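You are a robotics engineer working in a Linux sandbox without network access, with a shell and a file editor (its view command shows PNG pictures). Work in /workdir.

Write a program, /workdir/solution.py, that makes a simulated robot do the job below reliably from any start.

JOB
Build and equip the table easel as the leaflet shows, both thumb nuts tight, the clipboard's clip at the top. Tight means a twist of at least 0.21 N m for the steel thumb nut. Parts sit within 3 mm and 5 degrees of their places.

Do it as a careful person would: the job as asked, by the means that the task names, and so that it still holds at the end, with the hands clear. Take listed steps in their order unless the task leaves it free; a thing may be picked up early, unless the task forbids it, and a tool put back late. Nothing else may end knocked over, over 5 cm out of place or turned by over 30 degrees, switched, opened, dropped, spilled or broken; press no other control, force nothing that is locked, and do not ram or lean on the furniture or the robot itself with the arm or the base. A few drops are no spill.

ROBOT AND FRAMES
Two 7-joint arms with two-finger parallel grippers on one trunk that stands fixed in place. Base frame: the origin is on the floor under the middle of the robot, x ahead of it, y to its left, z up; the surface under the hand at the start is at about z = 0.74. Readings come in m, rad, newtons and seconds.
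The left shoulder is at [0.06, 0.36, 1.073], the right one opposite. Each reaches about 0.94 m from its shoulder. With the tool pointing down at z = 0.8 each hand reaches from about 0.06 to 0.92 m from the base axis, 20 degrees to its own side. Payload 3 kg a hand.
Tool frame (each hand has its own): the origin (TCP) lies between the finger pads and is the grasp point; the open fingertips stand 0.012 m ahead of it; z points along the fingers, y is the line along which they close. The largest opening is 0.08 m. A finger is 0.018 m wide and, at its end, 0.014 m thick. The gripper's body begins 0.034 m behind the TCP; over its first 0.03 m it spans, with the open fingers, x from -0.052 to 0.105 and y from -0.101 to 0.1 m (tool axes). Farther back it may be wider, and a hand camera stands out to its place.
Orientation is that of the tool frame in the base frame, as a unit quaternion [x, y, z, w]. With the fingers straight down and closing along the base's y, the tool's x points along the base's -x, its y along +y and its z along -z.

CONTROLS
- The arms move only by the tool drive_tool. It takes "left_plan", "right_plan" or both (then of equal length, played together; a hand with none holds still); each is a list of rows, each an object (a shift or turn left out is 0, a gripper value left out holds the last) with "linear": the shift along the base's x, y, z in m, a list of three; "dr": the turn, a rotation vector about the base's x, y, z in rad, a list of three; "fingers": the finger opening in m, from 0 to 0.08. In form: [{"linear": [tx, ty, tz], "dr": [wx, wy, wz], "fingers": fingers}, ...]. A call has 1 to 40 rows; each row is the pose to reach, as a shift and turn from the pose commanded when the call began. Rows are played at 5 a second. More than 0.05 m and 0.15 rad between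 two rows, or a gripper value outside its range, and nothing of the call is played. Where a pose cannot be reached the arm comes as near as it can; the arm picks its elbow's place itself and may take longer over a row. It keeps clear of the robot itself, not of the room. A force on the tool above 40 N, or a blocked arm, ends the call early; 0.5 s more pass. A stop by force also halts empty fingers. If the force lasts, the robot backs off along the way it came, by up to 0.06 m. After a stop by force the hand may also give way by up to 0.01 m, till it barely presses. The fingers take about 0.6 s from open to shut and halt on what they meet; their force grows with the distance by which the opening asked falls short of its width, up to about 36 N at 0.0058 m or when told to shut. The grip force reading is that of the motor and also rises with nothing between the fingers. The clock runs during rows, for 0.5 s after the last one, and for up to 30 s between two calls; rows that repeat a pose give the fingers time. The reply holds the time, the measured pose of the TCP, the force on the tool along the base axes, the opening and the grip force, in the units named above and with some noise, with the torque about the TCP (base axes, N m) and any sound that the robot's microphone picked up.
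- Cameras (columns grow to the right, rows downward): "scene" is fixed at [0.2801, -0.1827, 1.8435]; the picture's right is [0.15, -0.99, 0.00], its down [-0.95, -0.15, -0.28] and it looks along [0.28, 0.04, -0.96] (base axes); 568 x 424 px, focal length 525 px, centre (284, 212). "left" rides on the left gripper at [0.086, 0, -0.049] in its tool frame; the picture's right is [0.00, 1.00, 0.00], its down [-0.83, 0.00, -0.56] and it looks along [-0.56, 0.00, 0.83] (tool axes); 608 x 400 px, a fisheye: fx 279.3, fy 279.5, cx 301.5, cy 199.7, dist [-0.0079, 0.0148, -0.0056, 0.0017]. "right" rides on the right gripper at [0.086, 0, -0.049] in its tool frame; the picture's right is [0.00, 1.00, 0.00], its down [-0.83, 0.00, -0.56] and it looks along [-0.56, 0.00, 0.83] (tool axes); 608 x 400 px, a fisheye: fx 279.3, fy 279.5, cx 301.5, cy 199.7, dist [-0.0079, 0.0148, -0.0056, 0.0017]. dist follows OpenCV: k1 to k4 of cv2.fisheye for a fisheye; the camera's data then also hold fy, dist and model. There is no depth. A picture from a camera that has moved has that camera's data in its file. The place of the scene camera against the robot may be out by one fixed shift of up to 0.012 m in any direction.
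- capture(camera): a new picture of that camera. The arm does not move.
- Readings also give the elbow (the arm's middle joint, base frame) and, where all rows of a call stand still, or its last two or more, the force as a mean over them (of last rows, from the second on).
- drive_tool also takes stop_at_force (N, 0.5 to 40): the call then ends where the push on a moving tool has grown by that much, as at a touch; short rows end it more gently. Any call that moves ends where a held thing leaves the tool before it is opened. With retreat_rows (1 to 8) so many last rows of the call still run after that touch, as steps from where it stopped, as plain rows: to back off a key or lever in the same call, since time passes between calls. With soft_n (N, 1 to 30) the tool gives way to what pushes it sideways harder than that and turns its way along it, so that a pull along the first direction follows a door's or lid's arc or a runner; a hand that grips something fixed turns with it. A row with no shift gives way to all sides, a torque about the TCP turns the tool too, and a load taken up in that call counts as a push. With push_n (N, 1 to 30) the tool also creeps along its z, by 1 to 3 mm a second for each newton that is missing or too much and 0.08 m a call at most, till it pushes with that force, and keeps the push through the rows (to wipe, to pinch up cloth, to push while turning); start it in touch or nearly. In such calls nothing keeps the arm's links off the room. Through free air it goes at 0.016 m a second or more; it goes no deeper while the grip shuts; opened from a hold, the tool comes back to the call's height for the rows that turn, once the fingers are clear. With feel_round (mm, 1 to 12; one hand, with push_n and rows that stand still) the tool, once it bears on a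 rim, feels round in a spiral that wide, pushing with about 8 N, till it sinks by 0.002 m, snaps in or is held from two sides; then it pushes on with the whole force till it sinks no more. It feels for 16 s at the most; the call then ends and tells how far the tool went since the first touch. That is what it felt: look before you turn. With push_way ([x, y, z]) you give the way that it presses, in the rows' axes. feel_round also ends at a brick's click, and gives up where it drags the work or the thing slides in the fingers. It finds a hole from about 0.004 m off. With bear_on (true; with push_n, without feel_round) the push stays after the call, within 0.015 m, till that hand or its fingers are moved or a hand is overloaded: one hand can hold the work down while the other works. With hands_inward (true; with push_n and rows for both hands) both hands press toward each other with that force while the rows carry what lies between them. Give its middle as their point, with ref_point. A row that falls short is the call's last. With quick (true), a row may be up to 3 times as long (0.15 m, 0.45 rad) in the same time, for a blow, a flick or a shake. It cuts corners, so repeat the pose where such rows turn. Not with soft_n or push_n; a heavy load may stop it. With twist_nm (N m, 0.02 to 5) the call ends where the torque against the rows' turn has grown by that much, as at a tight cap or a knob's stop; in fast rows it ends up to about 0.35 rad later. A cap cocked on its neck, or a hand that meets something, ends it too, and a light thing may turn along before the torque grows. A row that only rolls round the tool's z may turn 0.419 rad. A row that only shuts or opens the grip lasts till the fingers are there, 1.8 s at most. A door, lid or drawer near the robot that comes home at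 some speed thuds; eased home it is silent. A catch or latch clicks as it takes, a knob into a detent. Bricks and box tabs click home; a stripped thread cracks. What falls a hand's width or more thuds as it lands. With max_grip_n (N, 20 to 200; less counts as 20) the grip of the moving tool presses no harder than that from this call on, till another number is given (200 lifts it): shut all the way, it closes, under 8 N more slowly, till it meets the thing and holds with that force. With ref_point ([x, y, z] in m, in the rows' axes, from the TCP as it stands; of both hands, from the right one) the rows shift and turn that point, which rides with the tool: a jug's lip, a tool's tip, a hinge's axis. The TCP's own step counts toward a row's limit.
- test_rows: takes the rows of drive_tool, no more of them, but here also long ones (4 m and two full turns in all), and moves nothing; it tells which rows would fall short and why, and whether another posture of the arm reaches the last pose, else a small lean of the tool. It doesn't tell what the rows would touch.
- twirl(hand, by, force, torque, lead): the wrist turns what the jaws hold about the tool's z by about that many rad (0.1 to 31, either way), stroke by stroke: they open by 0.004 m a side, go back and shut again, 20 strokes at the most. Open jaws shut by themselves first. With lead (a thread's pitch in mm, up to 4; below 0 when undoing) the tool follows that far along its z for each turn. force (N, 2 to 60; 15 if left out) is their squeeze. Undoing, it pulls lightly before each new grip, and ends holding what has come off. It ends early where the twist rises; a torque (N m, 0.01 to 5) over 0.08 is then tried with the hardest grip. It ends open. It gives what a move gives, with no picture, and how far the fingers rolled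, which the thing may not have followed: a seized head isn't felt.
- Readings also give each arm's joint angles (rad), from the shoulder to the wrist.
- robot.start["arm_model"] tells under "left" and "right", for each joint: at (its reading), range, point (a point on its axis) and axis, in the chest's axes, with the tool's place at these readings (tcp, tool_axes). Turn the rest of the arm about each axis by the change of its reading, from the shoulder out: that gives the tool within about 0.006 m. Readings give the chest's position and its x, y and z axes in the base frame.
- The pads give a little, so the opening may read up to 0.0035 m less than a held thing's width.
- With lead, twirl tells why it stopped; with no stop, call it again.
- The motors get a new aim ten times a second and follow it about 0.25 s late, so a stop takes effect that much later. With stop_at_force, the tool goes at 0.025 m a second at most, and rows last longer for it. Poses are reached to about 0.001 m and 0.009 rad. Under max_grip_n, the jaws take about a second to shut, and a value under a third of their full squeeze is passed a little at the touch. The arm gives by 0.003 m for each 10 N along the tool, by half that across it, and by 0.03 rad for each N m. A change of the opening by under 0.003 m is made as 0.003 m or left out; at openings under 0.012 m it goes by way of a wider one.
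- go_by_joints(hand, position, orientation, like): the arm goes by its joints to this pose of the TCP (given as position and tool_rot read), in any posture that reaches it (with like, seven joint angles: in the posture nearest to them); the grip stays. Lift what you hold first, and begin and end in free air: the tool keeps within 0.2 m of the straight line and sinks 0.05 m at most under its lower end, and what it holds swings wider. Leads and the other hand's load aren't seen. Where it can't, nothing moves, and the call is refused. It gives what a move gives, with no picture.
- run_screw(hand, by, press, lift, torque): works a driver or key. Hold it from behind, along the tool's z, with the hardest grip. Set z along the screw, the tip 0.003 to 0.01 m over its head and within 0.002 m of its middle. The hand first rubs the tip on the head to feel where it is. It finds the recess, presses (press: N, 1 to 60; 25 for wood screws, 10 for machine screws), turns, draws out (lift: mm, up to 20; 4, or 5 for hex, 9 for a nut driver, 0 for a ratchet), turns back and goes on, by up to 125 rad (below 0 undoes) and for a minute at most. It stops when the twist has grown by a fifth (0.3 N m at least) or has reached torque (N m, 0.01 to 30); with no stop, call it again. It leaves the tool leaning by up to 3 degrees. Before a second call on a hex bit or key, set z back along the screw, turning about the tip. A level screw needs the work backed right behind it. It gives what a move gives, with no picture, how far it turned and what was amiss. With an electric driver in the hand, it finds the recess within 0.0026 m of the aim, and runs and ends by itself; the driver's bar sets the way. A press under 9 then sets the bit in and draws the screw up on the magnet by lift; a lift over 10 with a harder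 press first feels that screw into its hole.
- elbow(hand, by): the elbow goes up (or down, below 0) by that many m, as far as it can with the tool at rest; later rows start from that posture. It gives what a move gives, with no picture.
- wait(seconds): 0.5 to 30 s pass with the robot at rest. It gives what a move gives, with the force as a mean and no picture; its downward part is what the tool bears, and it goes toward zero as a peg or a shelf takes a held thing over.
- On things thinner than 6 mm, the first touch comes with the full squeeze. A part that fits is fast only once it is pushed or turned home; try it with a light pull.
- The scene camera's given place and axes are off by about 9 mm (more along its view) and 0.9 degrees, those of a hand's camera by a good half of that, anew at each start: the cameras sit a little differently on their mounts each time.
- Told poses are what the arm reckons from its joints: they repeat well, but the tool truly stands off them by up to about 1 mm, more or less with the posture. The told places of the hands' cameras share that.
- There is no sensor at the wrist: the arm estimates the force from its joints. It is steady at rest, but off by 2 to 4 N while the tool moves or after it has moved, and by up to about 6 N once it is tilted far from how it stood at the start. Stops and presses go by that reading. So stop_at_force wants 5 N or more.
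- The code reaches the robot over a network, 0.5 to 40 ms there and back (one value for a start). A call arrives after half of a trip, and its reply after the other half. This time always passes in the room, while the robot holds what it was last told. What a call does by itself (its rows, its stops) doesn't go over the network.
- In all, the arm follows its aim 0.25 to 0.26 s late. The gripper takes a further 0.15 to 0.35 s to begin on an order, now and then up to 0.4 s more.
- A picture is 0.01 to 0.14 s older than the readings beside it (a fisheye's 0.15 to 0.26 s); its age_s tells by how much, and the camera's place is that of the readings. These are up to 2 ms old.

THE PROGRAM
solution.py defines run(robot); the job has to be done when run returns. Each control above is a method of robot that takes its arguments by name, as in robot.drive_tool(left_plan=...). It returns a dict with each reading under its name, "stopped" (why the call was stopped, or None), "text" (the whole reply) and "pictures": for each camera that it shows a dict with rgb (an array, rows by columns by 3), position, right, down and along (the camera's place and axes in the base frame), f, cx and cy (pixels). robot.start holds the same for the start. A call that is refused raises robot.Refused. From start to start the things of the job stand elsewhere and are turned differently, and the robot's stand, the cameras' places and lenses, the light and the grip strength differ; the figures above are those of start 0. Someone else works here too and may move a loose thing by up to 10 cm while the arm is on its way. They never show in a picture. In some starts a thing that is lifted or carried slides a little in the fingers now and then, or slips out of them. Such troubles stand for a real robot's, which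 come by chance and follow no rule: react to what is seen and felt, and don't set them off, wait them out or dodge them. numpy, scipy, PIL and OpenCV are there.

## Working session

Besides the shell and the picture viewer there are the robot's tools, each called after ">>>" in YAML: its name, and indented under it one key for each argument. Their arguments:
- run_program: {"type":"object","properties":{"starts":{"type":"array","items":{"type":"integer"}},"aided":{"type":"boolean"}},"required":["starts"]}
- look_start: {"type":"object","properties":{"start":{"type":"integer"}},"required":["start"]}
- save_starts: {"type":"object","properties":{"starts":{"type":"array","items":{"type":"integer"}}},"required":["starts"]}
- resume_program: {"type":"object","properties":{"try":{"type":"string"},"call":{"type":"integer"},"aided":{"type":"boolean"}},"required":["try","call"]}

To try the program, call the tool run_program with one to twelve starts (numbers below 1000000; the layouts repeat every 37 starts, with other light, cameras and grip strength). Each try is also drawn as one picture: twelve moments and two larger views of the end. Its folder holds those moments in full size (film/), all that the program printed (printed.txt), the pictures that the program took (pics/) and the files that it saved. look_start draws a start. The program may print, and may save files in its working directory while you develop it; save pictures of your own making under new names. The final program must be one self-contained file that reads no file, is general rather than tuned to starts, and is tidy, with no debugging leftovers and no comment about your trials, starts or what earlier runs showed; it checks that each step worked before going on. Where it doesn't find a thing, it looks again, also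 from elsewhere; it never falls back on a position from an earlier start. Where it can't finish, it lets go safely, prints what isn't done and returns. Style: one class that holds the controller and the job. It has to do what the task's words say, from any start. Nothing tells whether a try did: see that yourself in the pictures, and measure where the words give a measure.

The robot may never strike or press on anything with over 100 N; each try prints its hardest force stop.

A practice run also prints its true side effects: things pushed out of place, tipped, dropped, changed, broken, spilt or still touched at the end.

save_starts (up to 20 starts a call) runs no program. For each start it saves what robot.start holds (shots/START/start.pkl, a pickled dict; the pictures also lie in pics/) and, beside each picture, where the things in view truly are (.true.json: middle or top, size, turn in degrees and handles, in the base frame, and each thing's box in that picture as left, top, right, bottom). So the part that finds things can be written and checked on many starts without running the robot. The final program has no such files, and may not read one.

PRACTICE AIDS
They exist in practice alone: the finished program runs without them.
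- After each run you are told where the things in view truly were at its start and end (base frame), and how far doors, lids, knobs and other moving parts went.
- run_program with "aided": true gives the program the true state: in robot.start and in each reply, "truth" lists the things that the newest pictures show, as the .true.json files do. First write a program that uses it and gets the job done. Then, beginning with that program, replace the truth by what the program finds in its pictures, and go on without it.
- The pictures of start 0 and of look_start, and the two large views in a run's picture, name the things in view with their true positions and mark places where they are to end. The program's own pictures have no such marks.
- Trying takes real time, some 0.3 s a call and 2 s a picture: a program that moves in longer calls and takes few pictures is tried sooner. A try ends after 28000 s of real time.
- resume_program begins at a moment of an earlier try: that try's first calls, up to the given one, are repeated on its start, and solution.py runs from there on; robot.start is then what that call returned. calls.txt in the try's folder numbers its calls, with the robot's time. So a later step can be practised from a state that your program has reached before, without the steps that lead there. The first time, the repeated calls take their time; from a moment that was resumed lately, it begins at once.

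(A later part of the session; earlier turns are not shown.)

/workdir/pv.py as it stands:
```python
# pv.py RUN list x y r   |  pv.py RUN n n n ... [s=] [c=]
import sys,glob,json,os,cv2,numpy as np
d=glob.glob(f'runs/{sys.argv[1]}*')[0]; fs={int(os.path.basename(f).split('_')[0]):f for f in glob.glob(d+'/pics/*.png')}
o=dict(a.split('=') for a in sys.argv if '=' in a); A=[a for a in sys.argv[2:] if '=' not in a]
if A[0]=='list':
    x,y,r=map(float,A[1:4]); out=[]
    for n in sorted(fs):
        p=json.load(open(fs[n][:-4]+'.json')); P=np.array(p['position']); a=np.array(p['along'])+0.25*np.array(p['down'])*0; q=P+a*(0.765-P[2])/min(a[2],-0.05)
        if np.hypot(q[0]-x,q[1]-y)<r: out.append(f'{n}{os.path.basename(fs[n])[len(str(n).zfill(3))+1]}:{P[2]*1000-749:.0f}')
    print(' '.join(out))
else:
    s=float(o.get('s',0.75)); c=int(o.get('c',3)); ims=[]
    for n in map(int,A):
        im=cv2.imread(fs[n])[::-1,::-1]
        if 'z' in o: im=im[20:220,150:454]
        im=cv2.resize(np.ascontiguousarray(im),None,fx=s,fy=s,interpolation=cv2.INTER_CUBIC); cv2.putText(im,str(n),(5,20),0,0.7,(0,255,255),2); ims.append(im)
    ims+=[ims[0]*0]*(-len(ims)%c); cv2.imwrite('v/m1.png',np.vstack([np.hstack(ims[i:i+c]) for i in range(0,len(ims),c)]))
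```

View /workdir/v/n176.png

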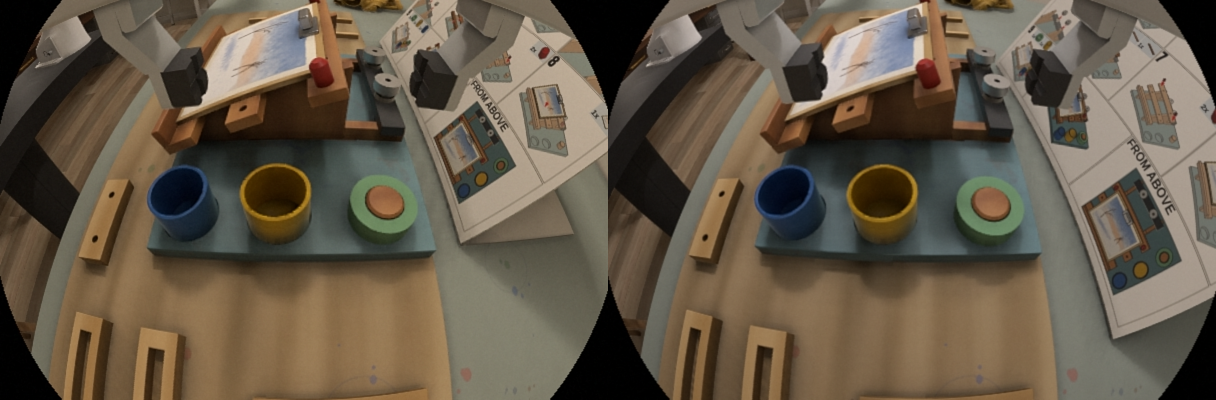

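```bash
cd /workdir && cp src_bak16/h_job.py src/h_job.py && diff -r src src_bak16 && cmp solution.py final_v5.py && echo reverted; python pv.py 045_start172 629 634 639 646 651 657 662 665 713 716 722 727 s=0.7 c=3; sed -n 1898,1969p solution.py; grep -n -A12 "^HANDLES" solution.py
```

```text
reverted
    def spots(self, thing, keep_off=(), on_plate=True):
        """Free places for a thing, as pairs of its pose and the room round it."""
        model = SHAPES[thing.kind]
        if thing.kind in ("cheek", "clipboard"):
            back = [(thing.origin, 0.05 * (thing.origin[2, 2] > 0.99)) for arm in self.arms if arm.load is thing]
            return back + [(T, 0.03) for T in self.rests(thing)]
        rim = np.vstack([model.edges[:, :3], [(0, 0, 0)]]) * (1, 1, 0)
        half = np.abs(rim).max(0) / MM + 4
        home = moved(self.stand, PLATE.solids[:1])
        fields = [(self.stand, MAT, (-210, 130), (-487, 412), home + list(keep_off))]
        if thing.kind not in ROUND:
            fields.append((self.stand, -6, (-100, 125), (247 - half[1], 287 + half[1]), keep_off))
        elif on_plate:
            holes = [box((-71, 71), (y - 7, y + 7), (0, 1)) for y in (-70, 70)] + [box((-104, 24), (-190, -138), (0, 1))]
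            fields.append((self.plate, 0, (-112, 70), (-198, 122), moved(self.plate, holes)))
        found = []
        for frame, level, xs, ys, extra in fields:
            places = grid(np.arange(xs[0] + half[0], xs[1] - half[0], 12), np.arange(ys[0] + half[1], ys[1] - half[1], 12), [level]) * MM
            room = room_around(frame, self.above(level, thing) + list(extra))(places[:, None] + rim).min(1)
            inside = np.minimum(places[:, :2] / MM - (xs[0], ys[0]) - half[:2], (xs[1], ys[1]) - half[:2] - places[:, :2] / MM).min(1)
            found += [(frame @ pose(at), min(gap, 0.035, (20 + edge) * MM)) for at, gap, edge in zip(places, room, inside) if gap > 8 * MM]
        return found

    def stretch(self, arms, kind, poses):
        """How far the nearest of the arms has to stretch for its plainest grip on a part at each of the poses."""
        grip = min(GRIPS[kind], key=lambda grip: grip.cost)
        return np.min([posture(arm, poses @ grip.T).stretch for arm in arms], 0)

    def shelve(self, thing, takers, accept, keep_off=(), on_plate=True):
        """Moves a thing to a free spot that passes a test, within easy reach of one of the takers.  Tells whether it did.

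        It ends upright if it can, else on its side.  If it has to topple there, it is kept away from the table's edge.
        """
        givers = [arm for arm in self.arms if arm.load is thing] or [arm for arm in self.arms if self.plan(thing, thing.T, arms=[arm])]
        spots = self.spots(thing, keep_off, on_plate)
        if not givers or not spots:
            return False
        poses = np.array([T for T, _ in spots])
        costs = norm((poses - thing.T)[:, :2, 3], axis=1) - 8 * np.array([room for _, room in spots])
        costs += sum(8 * np.maximum(self.stretch(arms, thing.kind, poses) - 0.65, 0) for arms in (givers, takers))
        for tilts in SETTLING.get(thing.kind, [(0, 0)]) if thing.T[2, 2] < 0.95 else [(0, 0)]:
            cost = costs + 25 * (tilts[0] > 90) * np.maximum(-0.15 - (inv(self.stand) @ poses)[:, 0, 3], 0)
            for heading in np.arange(32 if any(tilts) else 16) * 135 * DEG:
                spot = rest = best = poses[cost.argmin()]
                cost[norm((poses - best)[:, :2, 3], axis=1) < 0.03] += 10
                if any(tilts):
                    spot, rest = (resting(thing.kind, turn(z=heading) @ turn(y=a * DEG), best[:3, 3], best[2, 3]) for a in tilts)
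                plan = self.plan(thing, spot, arms=givers)
                if plan and accept(rest):
                    self.set_down(plan)
                    return True
        return False

    def relay(self, thing, seat):
        """Sets a thing down where and how a hand can take it to its seat; a nut on its side, where it can be righted.

        Failing that it goes to where both hands can take it.
        """
        def handy(rest):
            if thing.kind == "nut" and rest[2, 2] < 0.5:
                middle = apply(rest, middle_of("nut"))
                leaning = (resting("nut", turn(z=a) @ turn(y=24 * DEG), middle, middle[2] - 13.8 * MM) for a in np.arange(4) * np.pi / 2)
                return any(self.plan(thing, goal, rest) for goal in leaning)
            rolls = grid(*[(-3 * MM, 3 * MM)] * 2, [0]) if rest[2, 2] < 0.5 else np.zeros((1, 3))
            return all(self.fitting(thing, seat, pose(roll) @ rest) for roll in rolls)

        def in_the_open(rest):
            return all(self.plan(thing, rest, rest, [arm]) for arm in self.arms)

        return (self.shelve(thing, [arm for arm in self.arms if self.fitting(thing, seat, seat, arms=[arm])] or self.arms, handy)
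                or not in_the_open(thing.T) and self.shelve(thing, self.arms, in_the_open))

964:HANDLES = {"plate": grips(24, [(-40, -164, -10)], (-90, 90), range(-30, 31, 10)),
965-           "cheek": grips(12, [(-55, 0, 18), (10, 0, 42)], (0, 180), range(-30, 31, 10))}
966-
967-
968-def drags_for(thing):
969-    """The holds with which a thing can be dragged as it lies.  A peg follows best with the fingers' seam across it."""
970-    upright = thing.T[2, 2] > 0.5
971-    if thing.kind in ("washer", "nut") or thing.kind in ("peg", "cheek") and not upright:
972-        top = max(apply(thing.T, s.corners)[:, 2].max() for s in SHAPES[thing.kind].solids)
973-        presses = reframed(inv(thing.T) @ shift(*apply(thing.T, middle_of(thing.kind))[:2], top), PRESSES)
974-        for press in presses if thing.kind == "peg" else []:
975-            press.cost += 3 * (1 - abs(press.T[2, 1]))
976-        return presses
```

View /workdir/v/m1.png

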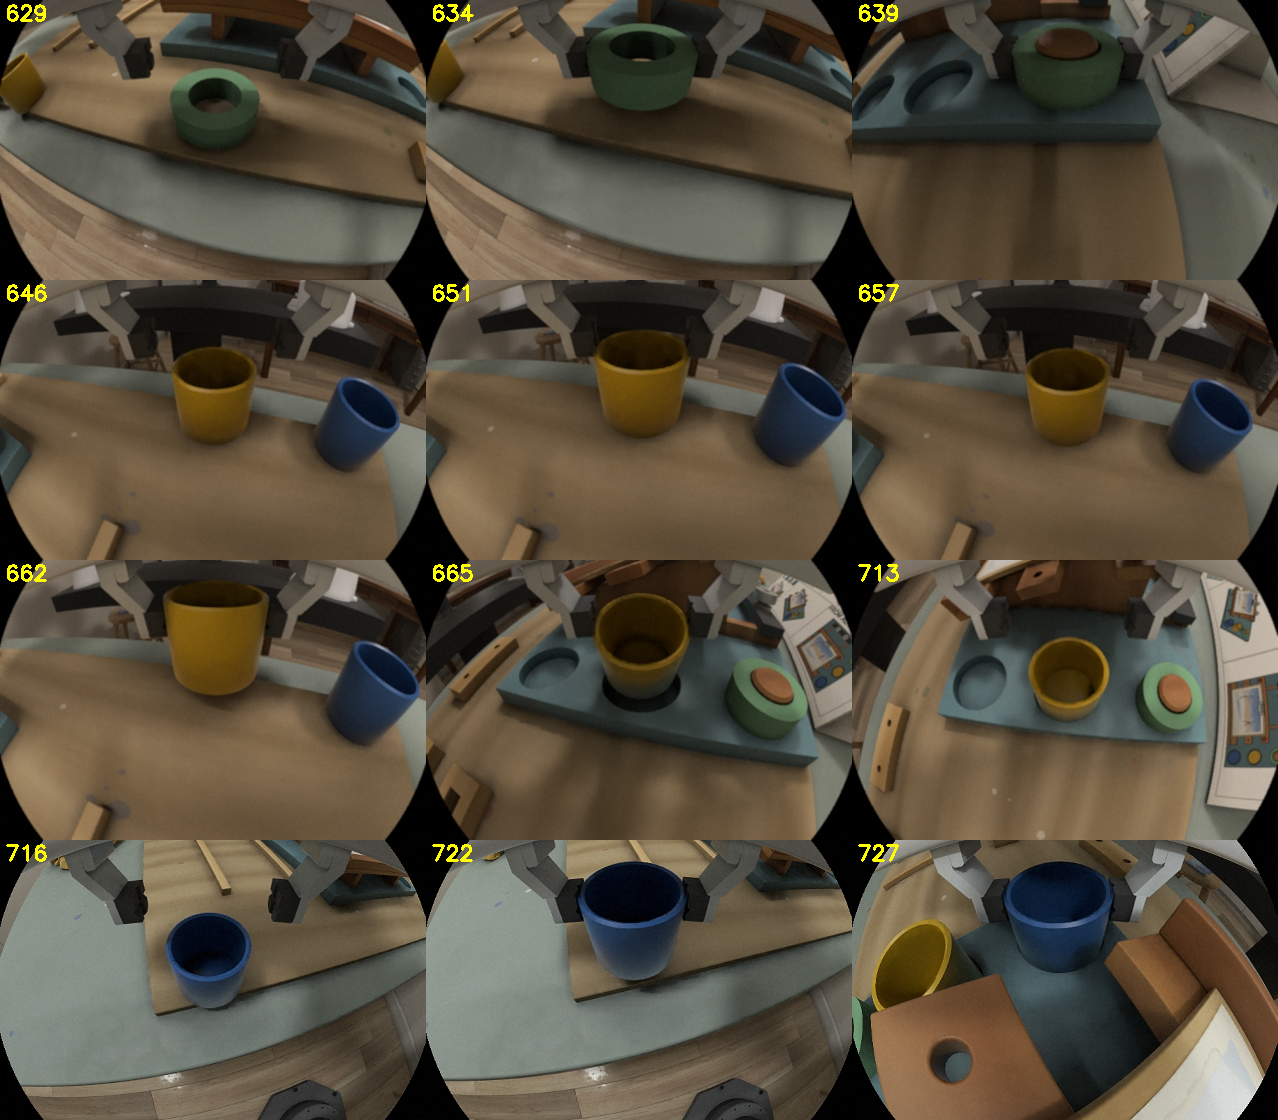

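```bash
cd /workdir && python pv.py 045_start172 665 667 669 671 673 679 681 683 689 691 699 710 s=0.7 c=3; sed -n 1543,1570p solution.py; sed -n 1683,1825p solution.py; grep -n "CUPS" solution.py
```

```text
    def measure_load(self, arm, view, fresh=False):
        """Corrects the pose of a held part.

        One picture can't tell a shift sideways from one downward.  A part that is fresh in the fingers may be
        a little off sideways; else it is taken to have sunk between the pads, unless many edges plainly say otherwise.
        """
        thing = arm.load
        frame = arm.tool @ turn(y=np.arctan2(-arm.tool[2, 0], -arm.tool[2, 2]))
        model, others = joined((inv(frame) @ thing.T, SHAPES[thing.kind])), self.in_view(thing)
        caught, sunk, loose = (0.6, 0.15, 0.12, 0.25, 0.35, 0.3), (0.15, 0.15, 1, 0.25, 0.35, 0.3), (2, 0.5, 1, 0.5, 3, 0.5)
        for spread in [caught] * fresh + [sunk]:
            found = fit([view], model, frame, spread, others, (4, 2.5, 1.5))
            if norm((found.T - frame)[:3, 3]) < 1.3 * MM:
                break
        down = grid([0], [0], np.arange(0.001, 0.012, 0.0005))
        anywhere = grid(steps(0.016, 0.001), [0], np.arange(-0.004, 0.016, 0.001))
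        doubtful = found.support < 0.8 or norm((found.T - frame)[:3, 3]) > 0.9 * MM
        for angles, shifts, spread, reach, misses in (([0], down, sunk, 3, 6), ([0], np.zeros((1, 3)), loose, 6, 10),
                                                      (steps(30, 3) * DEG, anywhere, loose, 3, 10)):
            if doubtful and (found.misses >= misses or found.support < 0.5):
                poses = search([view], model, [frame @ turn(y=a) for a in angles], shifts @ frame[:3, :3].T, others, keep=5)
                slid = best_fit([view], model, poses, spread, others, (reach, 4, 2.5, 1.5))
                found = slid if slid.support > found.support + 0.06 and slid.count > max(found.count, 12) else found
        if found.support < 0.5:
            raise RuntimeError(f"the {thing.kind} isn't seen in the hand")
        thing.T = found.T @ inv(frame) @ thing.T
        thing.in_hand = inv(arm.tool) @ thing.T

    def pick(self, plan):
        """Takes a thing and lifts it; if it slides far in the fingers meanwhile, it is put back."""
        arm, thing = plan.arm, plan.thing
        self.approach(arm, thing, plan.grip.T, plan.jaws)
        if not self.grasp(plan):
            self.forget(thing)
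            raise RuntimeError(f"the {thing.kind} wasn't caught")
        caught, out = thing.in_hand, thing.T[:3, 2] if thing.T[2, 2] > 0.9 else UP
        self.go(arm, pose(0.018 * out) @ arm.tool, stride=6 * MM, rest=3)
        self.measure_load(arm, self.look(arm), fresh=True)
        if norm((thing.in_hand @ inv(caught))[:3, 3]) > 5.5 * MM:
            self.creep(arm, pose((thing.origin - thing.T)[:3, 3]) @ arm.tool)
            self.release(arm, plan.jaws)
            self.lay(thing, thing.origin)
            raise RuntimeError(f"the {thing.kind} slid in the fingers")

    def aim(self, arm, goal):
        """The tool's pose that puts its load at a goal."""
        return goal @ inv(arm.load.in_hand)

    def release(self, arm, opening):
        arm.load = None
        self.set_fingers(arm, opening)
        self.go(arm, arm.tool @ shift(z=-0.035), stride=0.012, rest=3)

    def set_down(self, plan):
        """Takes a thing to a free spot.  If it is let go at a tilt it has to be found anew."""
        arm, thing = plan.arm, plan.thing
        if not arm.load:
            self.pick(plan)
            plan = self.plan(thing, plan.goal) or plan
        self.travel(arm, self.aim(arm, shift(z=0.016 + SAG.get(thing.kind, 0)) @ plan.goal))
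        self.measure_load(arm, self.look(arm))
        if thing.kind == "cheek":
            self.press_in(arm, plan.goal)
        else:
            self.go(arm, self.aim(arm, shift(z=0.008) @ plan.goal), stride=5 * MM, rest=1)
            self.creep(arm, self.aim(arm, plan.goal))
        self.release(arm, plan.release)
        self.lay(thing, plan.goal)
        if plan.goal[2, 2] < 0.99:
            self.forget(thing)
        else:
            self.check_place(thing, arm)

    def let_down(self, arm):
        """Lowers a load straight down till it rests on something, and lets go of it."""
        thing = arm.load
        self.creep(arm, shift(z=self.stand[2, 3] + TABLE * MM - arm.tool[2, 3]) @ arm.tool, stride=4 * MM)
        self.missed.append(arm.tool)
        self.release(arm, thing.width + 0.01)
        self.forget(thing)

    def hover(self, joint, arm, above):
        """Brings the held part to a pose given in its seat's frame, measuring both anew after each move.  Gives the seat."""
        for _ in range(5):
            seat = self.measure_joint(joint, arm)
            error = untwist(inv(seat @ above) @ arm.load.T)
            if norm(error[:2]) < 0.55 * MM and norm(error[3:]) < 0.7 * DEG and -1.5 * MM < error[2] < 4 * MM:
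                break
            if norm(error[3:]) > 5 * DEG and not self.plan(arm.load, seat):
                raise RuntimeError(f"the {joint.kind} has turned in the fingers")
            self.go(arm, self.aim(arm, seat @ above), stride=5 * MM, rest=3)
        return seat

    def press_in(self, arm, seat):
        """Lowers the held part into its seat; where it catches on the rim it is felt in."""
        for force in (6, 9):
            self.creep(arm, self.aim(arm, seat @ shift(z=-MM)), force)
            if (inv(seat) @ arm.load.T)[2, 3] < 1.8 * MM:
                return
        self.drive(arm, [arm.aimed] * 2, push_n=8, push_way=(-seat[:3, 2]).tolist(), feel_round=3)

    def ease_in(self, joint, arm, seat):
        """Lowers a peg step by step, as the slat's free end bears no force.  Gives up as soon as the hand lags or the slat tips."""
        slat = self.mounted(*joint.hosts)[0]
        fulcrum = seat @ place(0, -np.sign(joint.seat[1, 3]) * 31, -1)
        model, supports = joined((inv(fulcrum) @ slat.T, SHAPES[slat.kind])), []
        for depth in np.array([-0.6, 0.4, 1.4, 2.4, 3.6, 4.9, 6.2, 7.4, 8.4]) * MM:
            self.go(arm, self.aim(arm, seat @ shift(z=joint.entry - depth)), stride=1.5 * MM, rest=3)
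            view, others = self.look(arm), self.in_view(slat)
            found = best_fit([view], model, [fulcrum @ turn(x=a) for a in steps(3, 1.5) * DEG], (0.5, 0.5, 0.15, 2, 0.2, 0.3), others)
            supports.append(found.support)
            lags = depth < 8 * MM and (inv(seat) @ arm.load.T)[2, 3] > joint.entry - depth + MM
            if lags or found.support < max(0.4, supports[0] - 0.22) or abs(untwist(inv(fulcrum) @ found.T)[3]) > 1.3 * DEG:
                self.go(arm, pose((depth + 4 * MM) * seat[:3, 2]) @ arm.tool, stride=MM, rest=3)
                return False
        return True

    def insert(self, joint, plan):
        """Puts the held part into its seat.

        Further tries with a peg are shifted along the line of sight, where the picture tells least.
        The clipboard comes down a little short of the lip and is slid against it; seen from the side it seems a little too far off.
        """
        arm, thing = plan.arm, plan.thing
        aside = place(*{"clipboard": (2.5, -0.9 * plan.grip.T[1, 0]), "cheek": (-0.8, 0)}.get(joint.kind, (0, 0)))
        above = aside @ shift(z=joint.entry + 4 * MM)
        self.travel(arm, self.aim(arm, plan.goal @ above @ shift(z=3 * MM + SAG.get(thing.kind, 0))))
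        for offset in np.array([0, 0, 1, -1, 2, -2]) * MM:
            seat = self.hover(joint, arm, above)
            if joint.kind == "peg":
                if self.ease_in(joint, arm, pose(offset * np.cross(arm.tool[:3, 1], -seat[:3, 2])) @ seat):
                    return seat
                continue
            self.press_in(arm, seat @ aside)
            if joint.kind == "clipboard":
                self.go(arm, self.aim(arm, seat @ aside @ shift(x=-3 * MM)), stride=MM)
            seat = self.measure_joint(joint, arm)
            error = untwist(inv(seat) @ thing.T)
            if error[2] < (3.5 if joint.kind == "nut" else 2.2) * MM and norm(error[:2]) < 2.5 * MM and norm(error[3:]) < 3 * DEG:
                return seat
            self.go(arm, self.aim(arm, seat @ above @ shift(*error[:2], 2 * MM)), stride=4 * MM, rest=3)
        raise RuntimeError(f"the {joint.name} didn't go into its seat")

    def mount(self, joint, plan):
        """Puts a part into its joint and checks that it sits there."""
        arm, thing = plan.arm, plan.thing
        if not arm.load:
            if joint.kind == "clipboard":
                self.travel(arm, plan.goal @ plan.grip.T @ shift(z=-0.05), OPEN)
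                view = self.look(arm)
                self.measure_seat(joint, view)
                for part in self.mounted():
                    if part.joint.hosts:
                        self.verify(part, part.joint, [view])
            self.pick(plan)
            intended, plan = plan.goal @ plan.grip.T, self.fitting(thing, self.seat_of(joint))
            if not plan:
                self.missed.append(intended)
                raise self.stuck(f"the {thing.kind} can't be seated as it lies in the fingers")
        seat = self.insert(joint, plan)
        self.release(arm, plan.release)
        self.lay(thing, seat)
        views = [] if joint.kind == "clipboard" else [self.look(arm)]
        for view in views:
            self.measure_easel(view)
        self.verify(thing, joint, views)
        for slat in self.mounted(*joint.hosts) if joint.kind == "peg" else []:
            self.verify(slat, slat.joint, views)

    # ------------------------------------------------------------ the nuts

589:ROUND, CUPS = set(TINTS), ("yellow cup", "blue cup")
680:    tilts = [turn(z=a) @ turn(y=tilt) for tilt in np.array([15, 35, 55, 72, 90, 125] if kind not in CUPS else [12, 24, 90]) * DEG
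861:    if arm.load and arm.load.kind in CUPS:
946:            + skew_grips(50, 30, (10, 7), (45, 60, 90), force=25) + skew_grips(50, 17, (10, 7), (90, 110, 130), force=25) for kind in CUPS}}
952:            **{kind: ((0, 0), (24, 0), (90, 90)) for kind in CUPS}}
1203:        recesses = apply(self.plate, np.array([joint.seat[:3, 3] for joint in JOINTS if joint.kind in CUPS]))
1218:                if resort == 1 and not (arm.load and arm.load.kind in CUPS):
2344:        allowed = {"slat": 2 * MM, CUPS[0]: 3 * MM}.get(joint.kind, np.inf)
2415:            if thing.kind in ("peg", "clipboard", "tape", *CUPS):
```

View /workdir/v/m1.png

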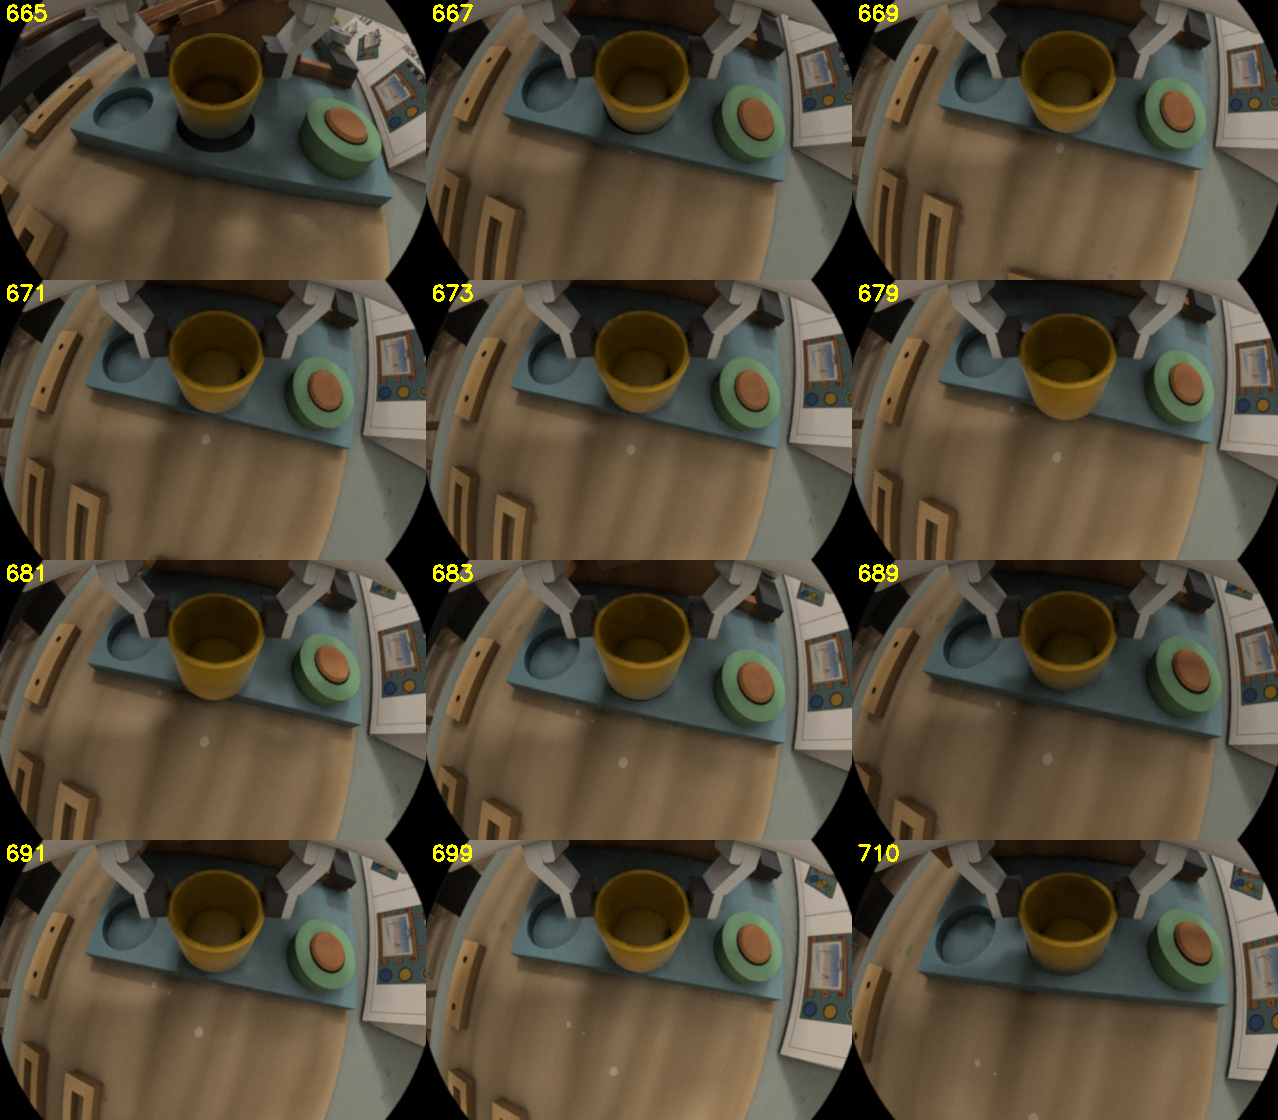

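```bash
cd /workdir && cmp solution.py final_v5.py && cmp solution.py runs/045_start172/solution.py && python -m py_compile solution.py && echo "solution.py is the tested version"
```

```text
solution.py is the tested version
```

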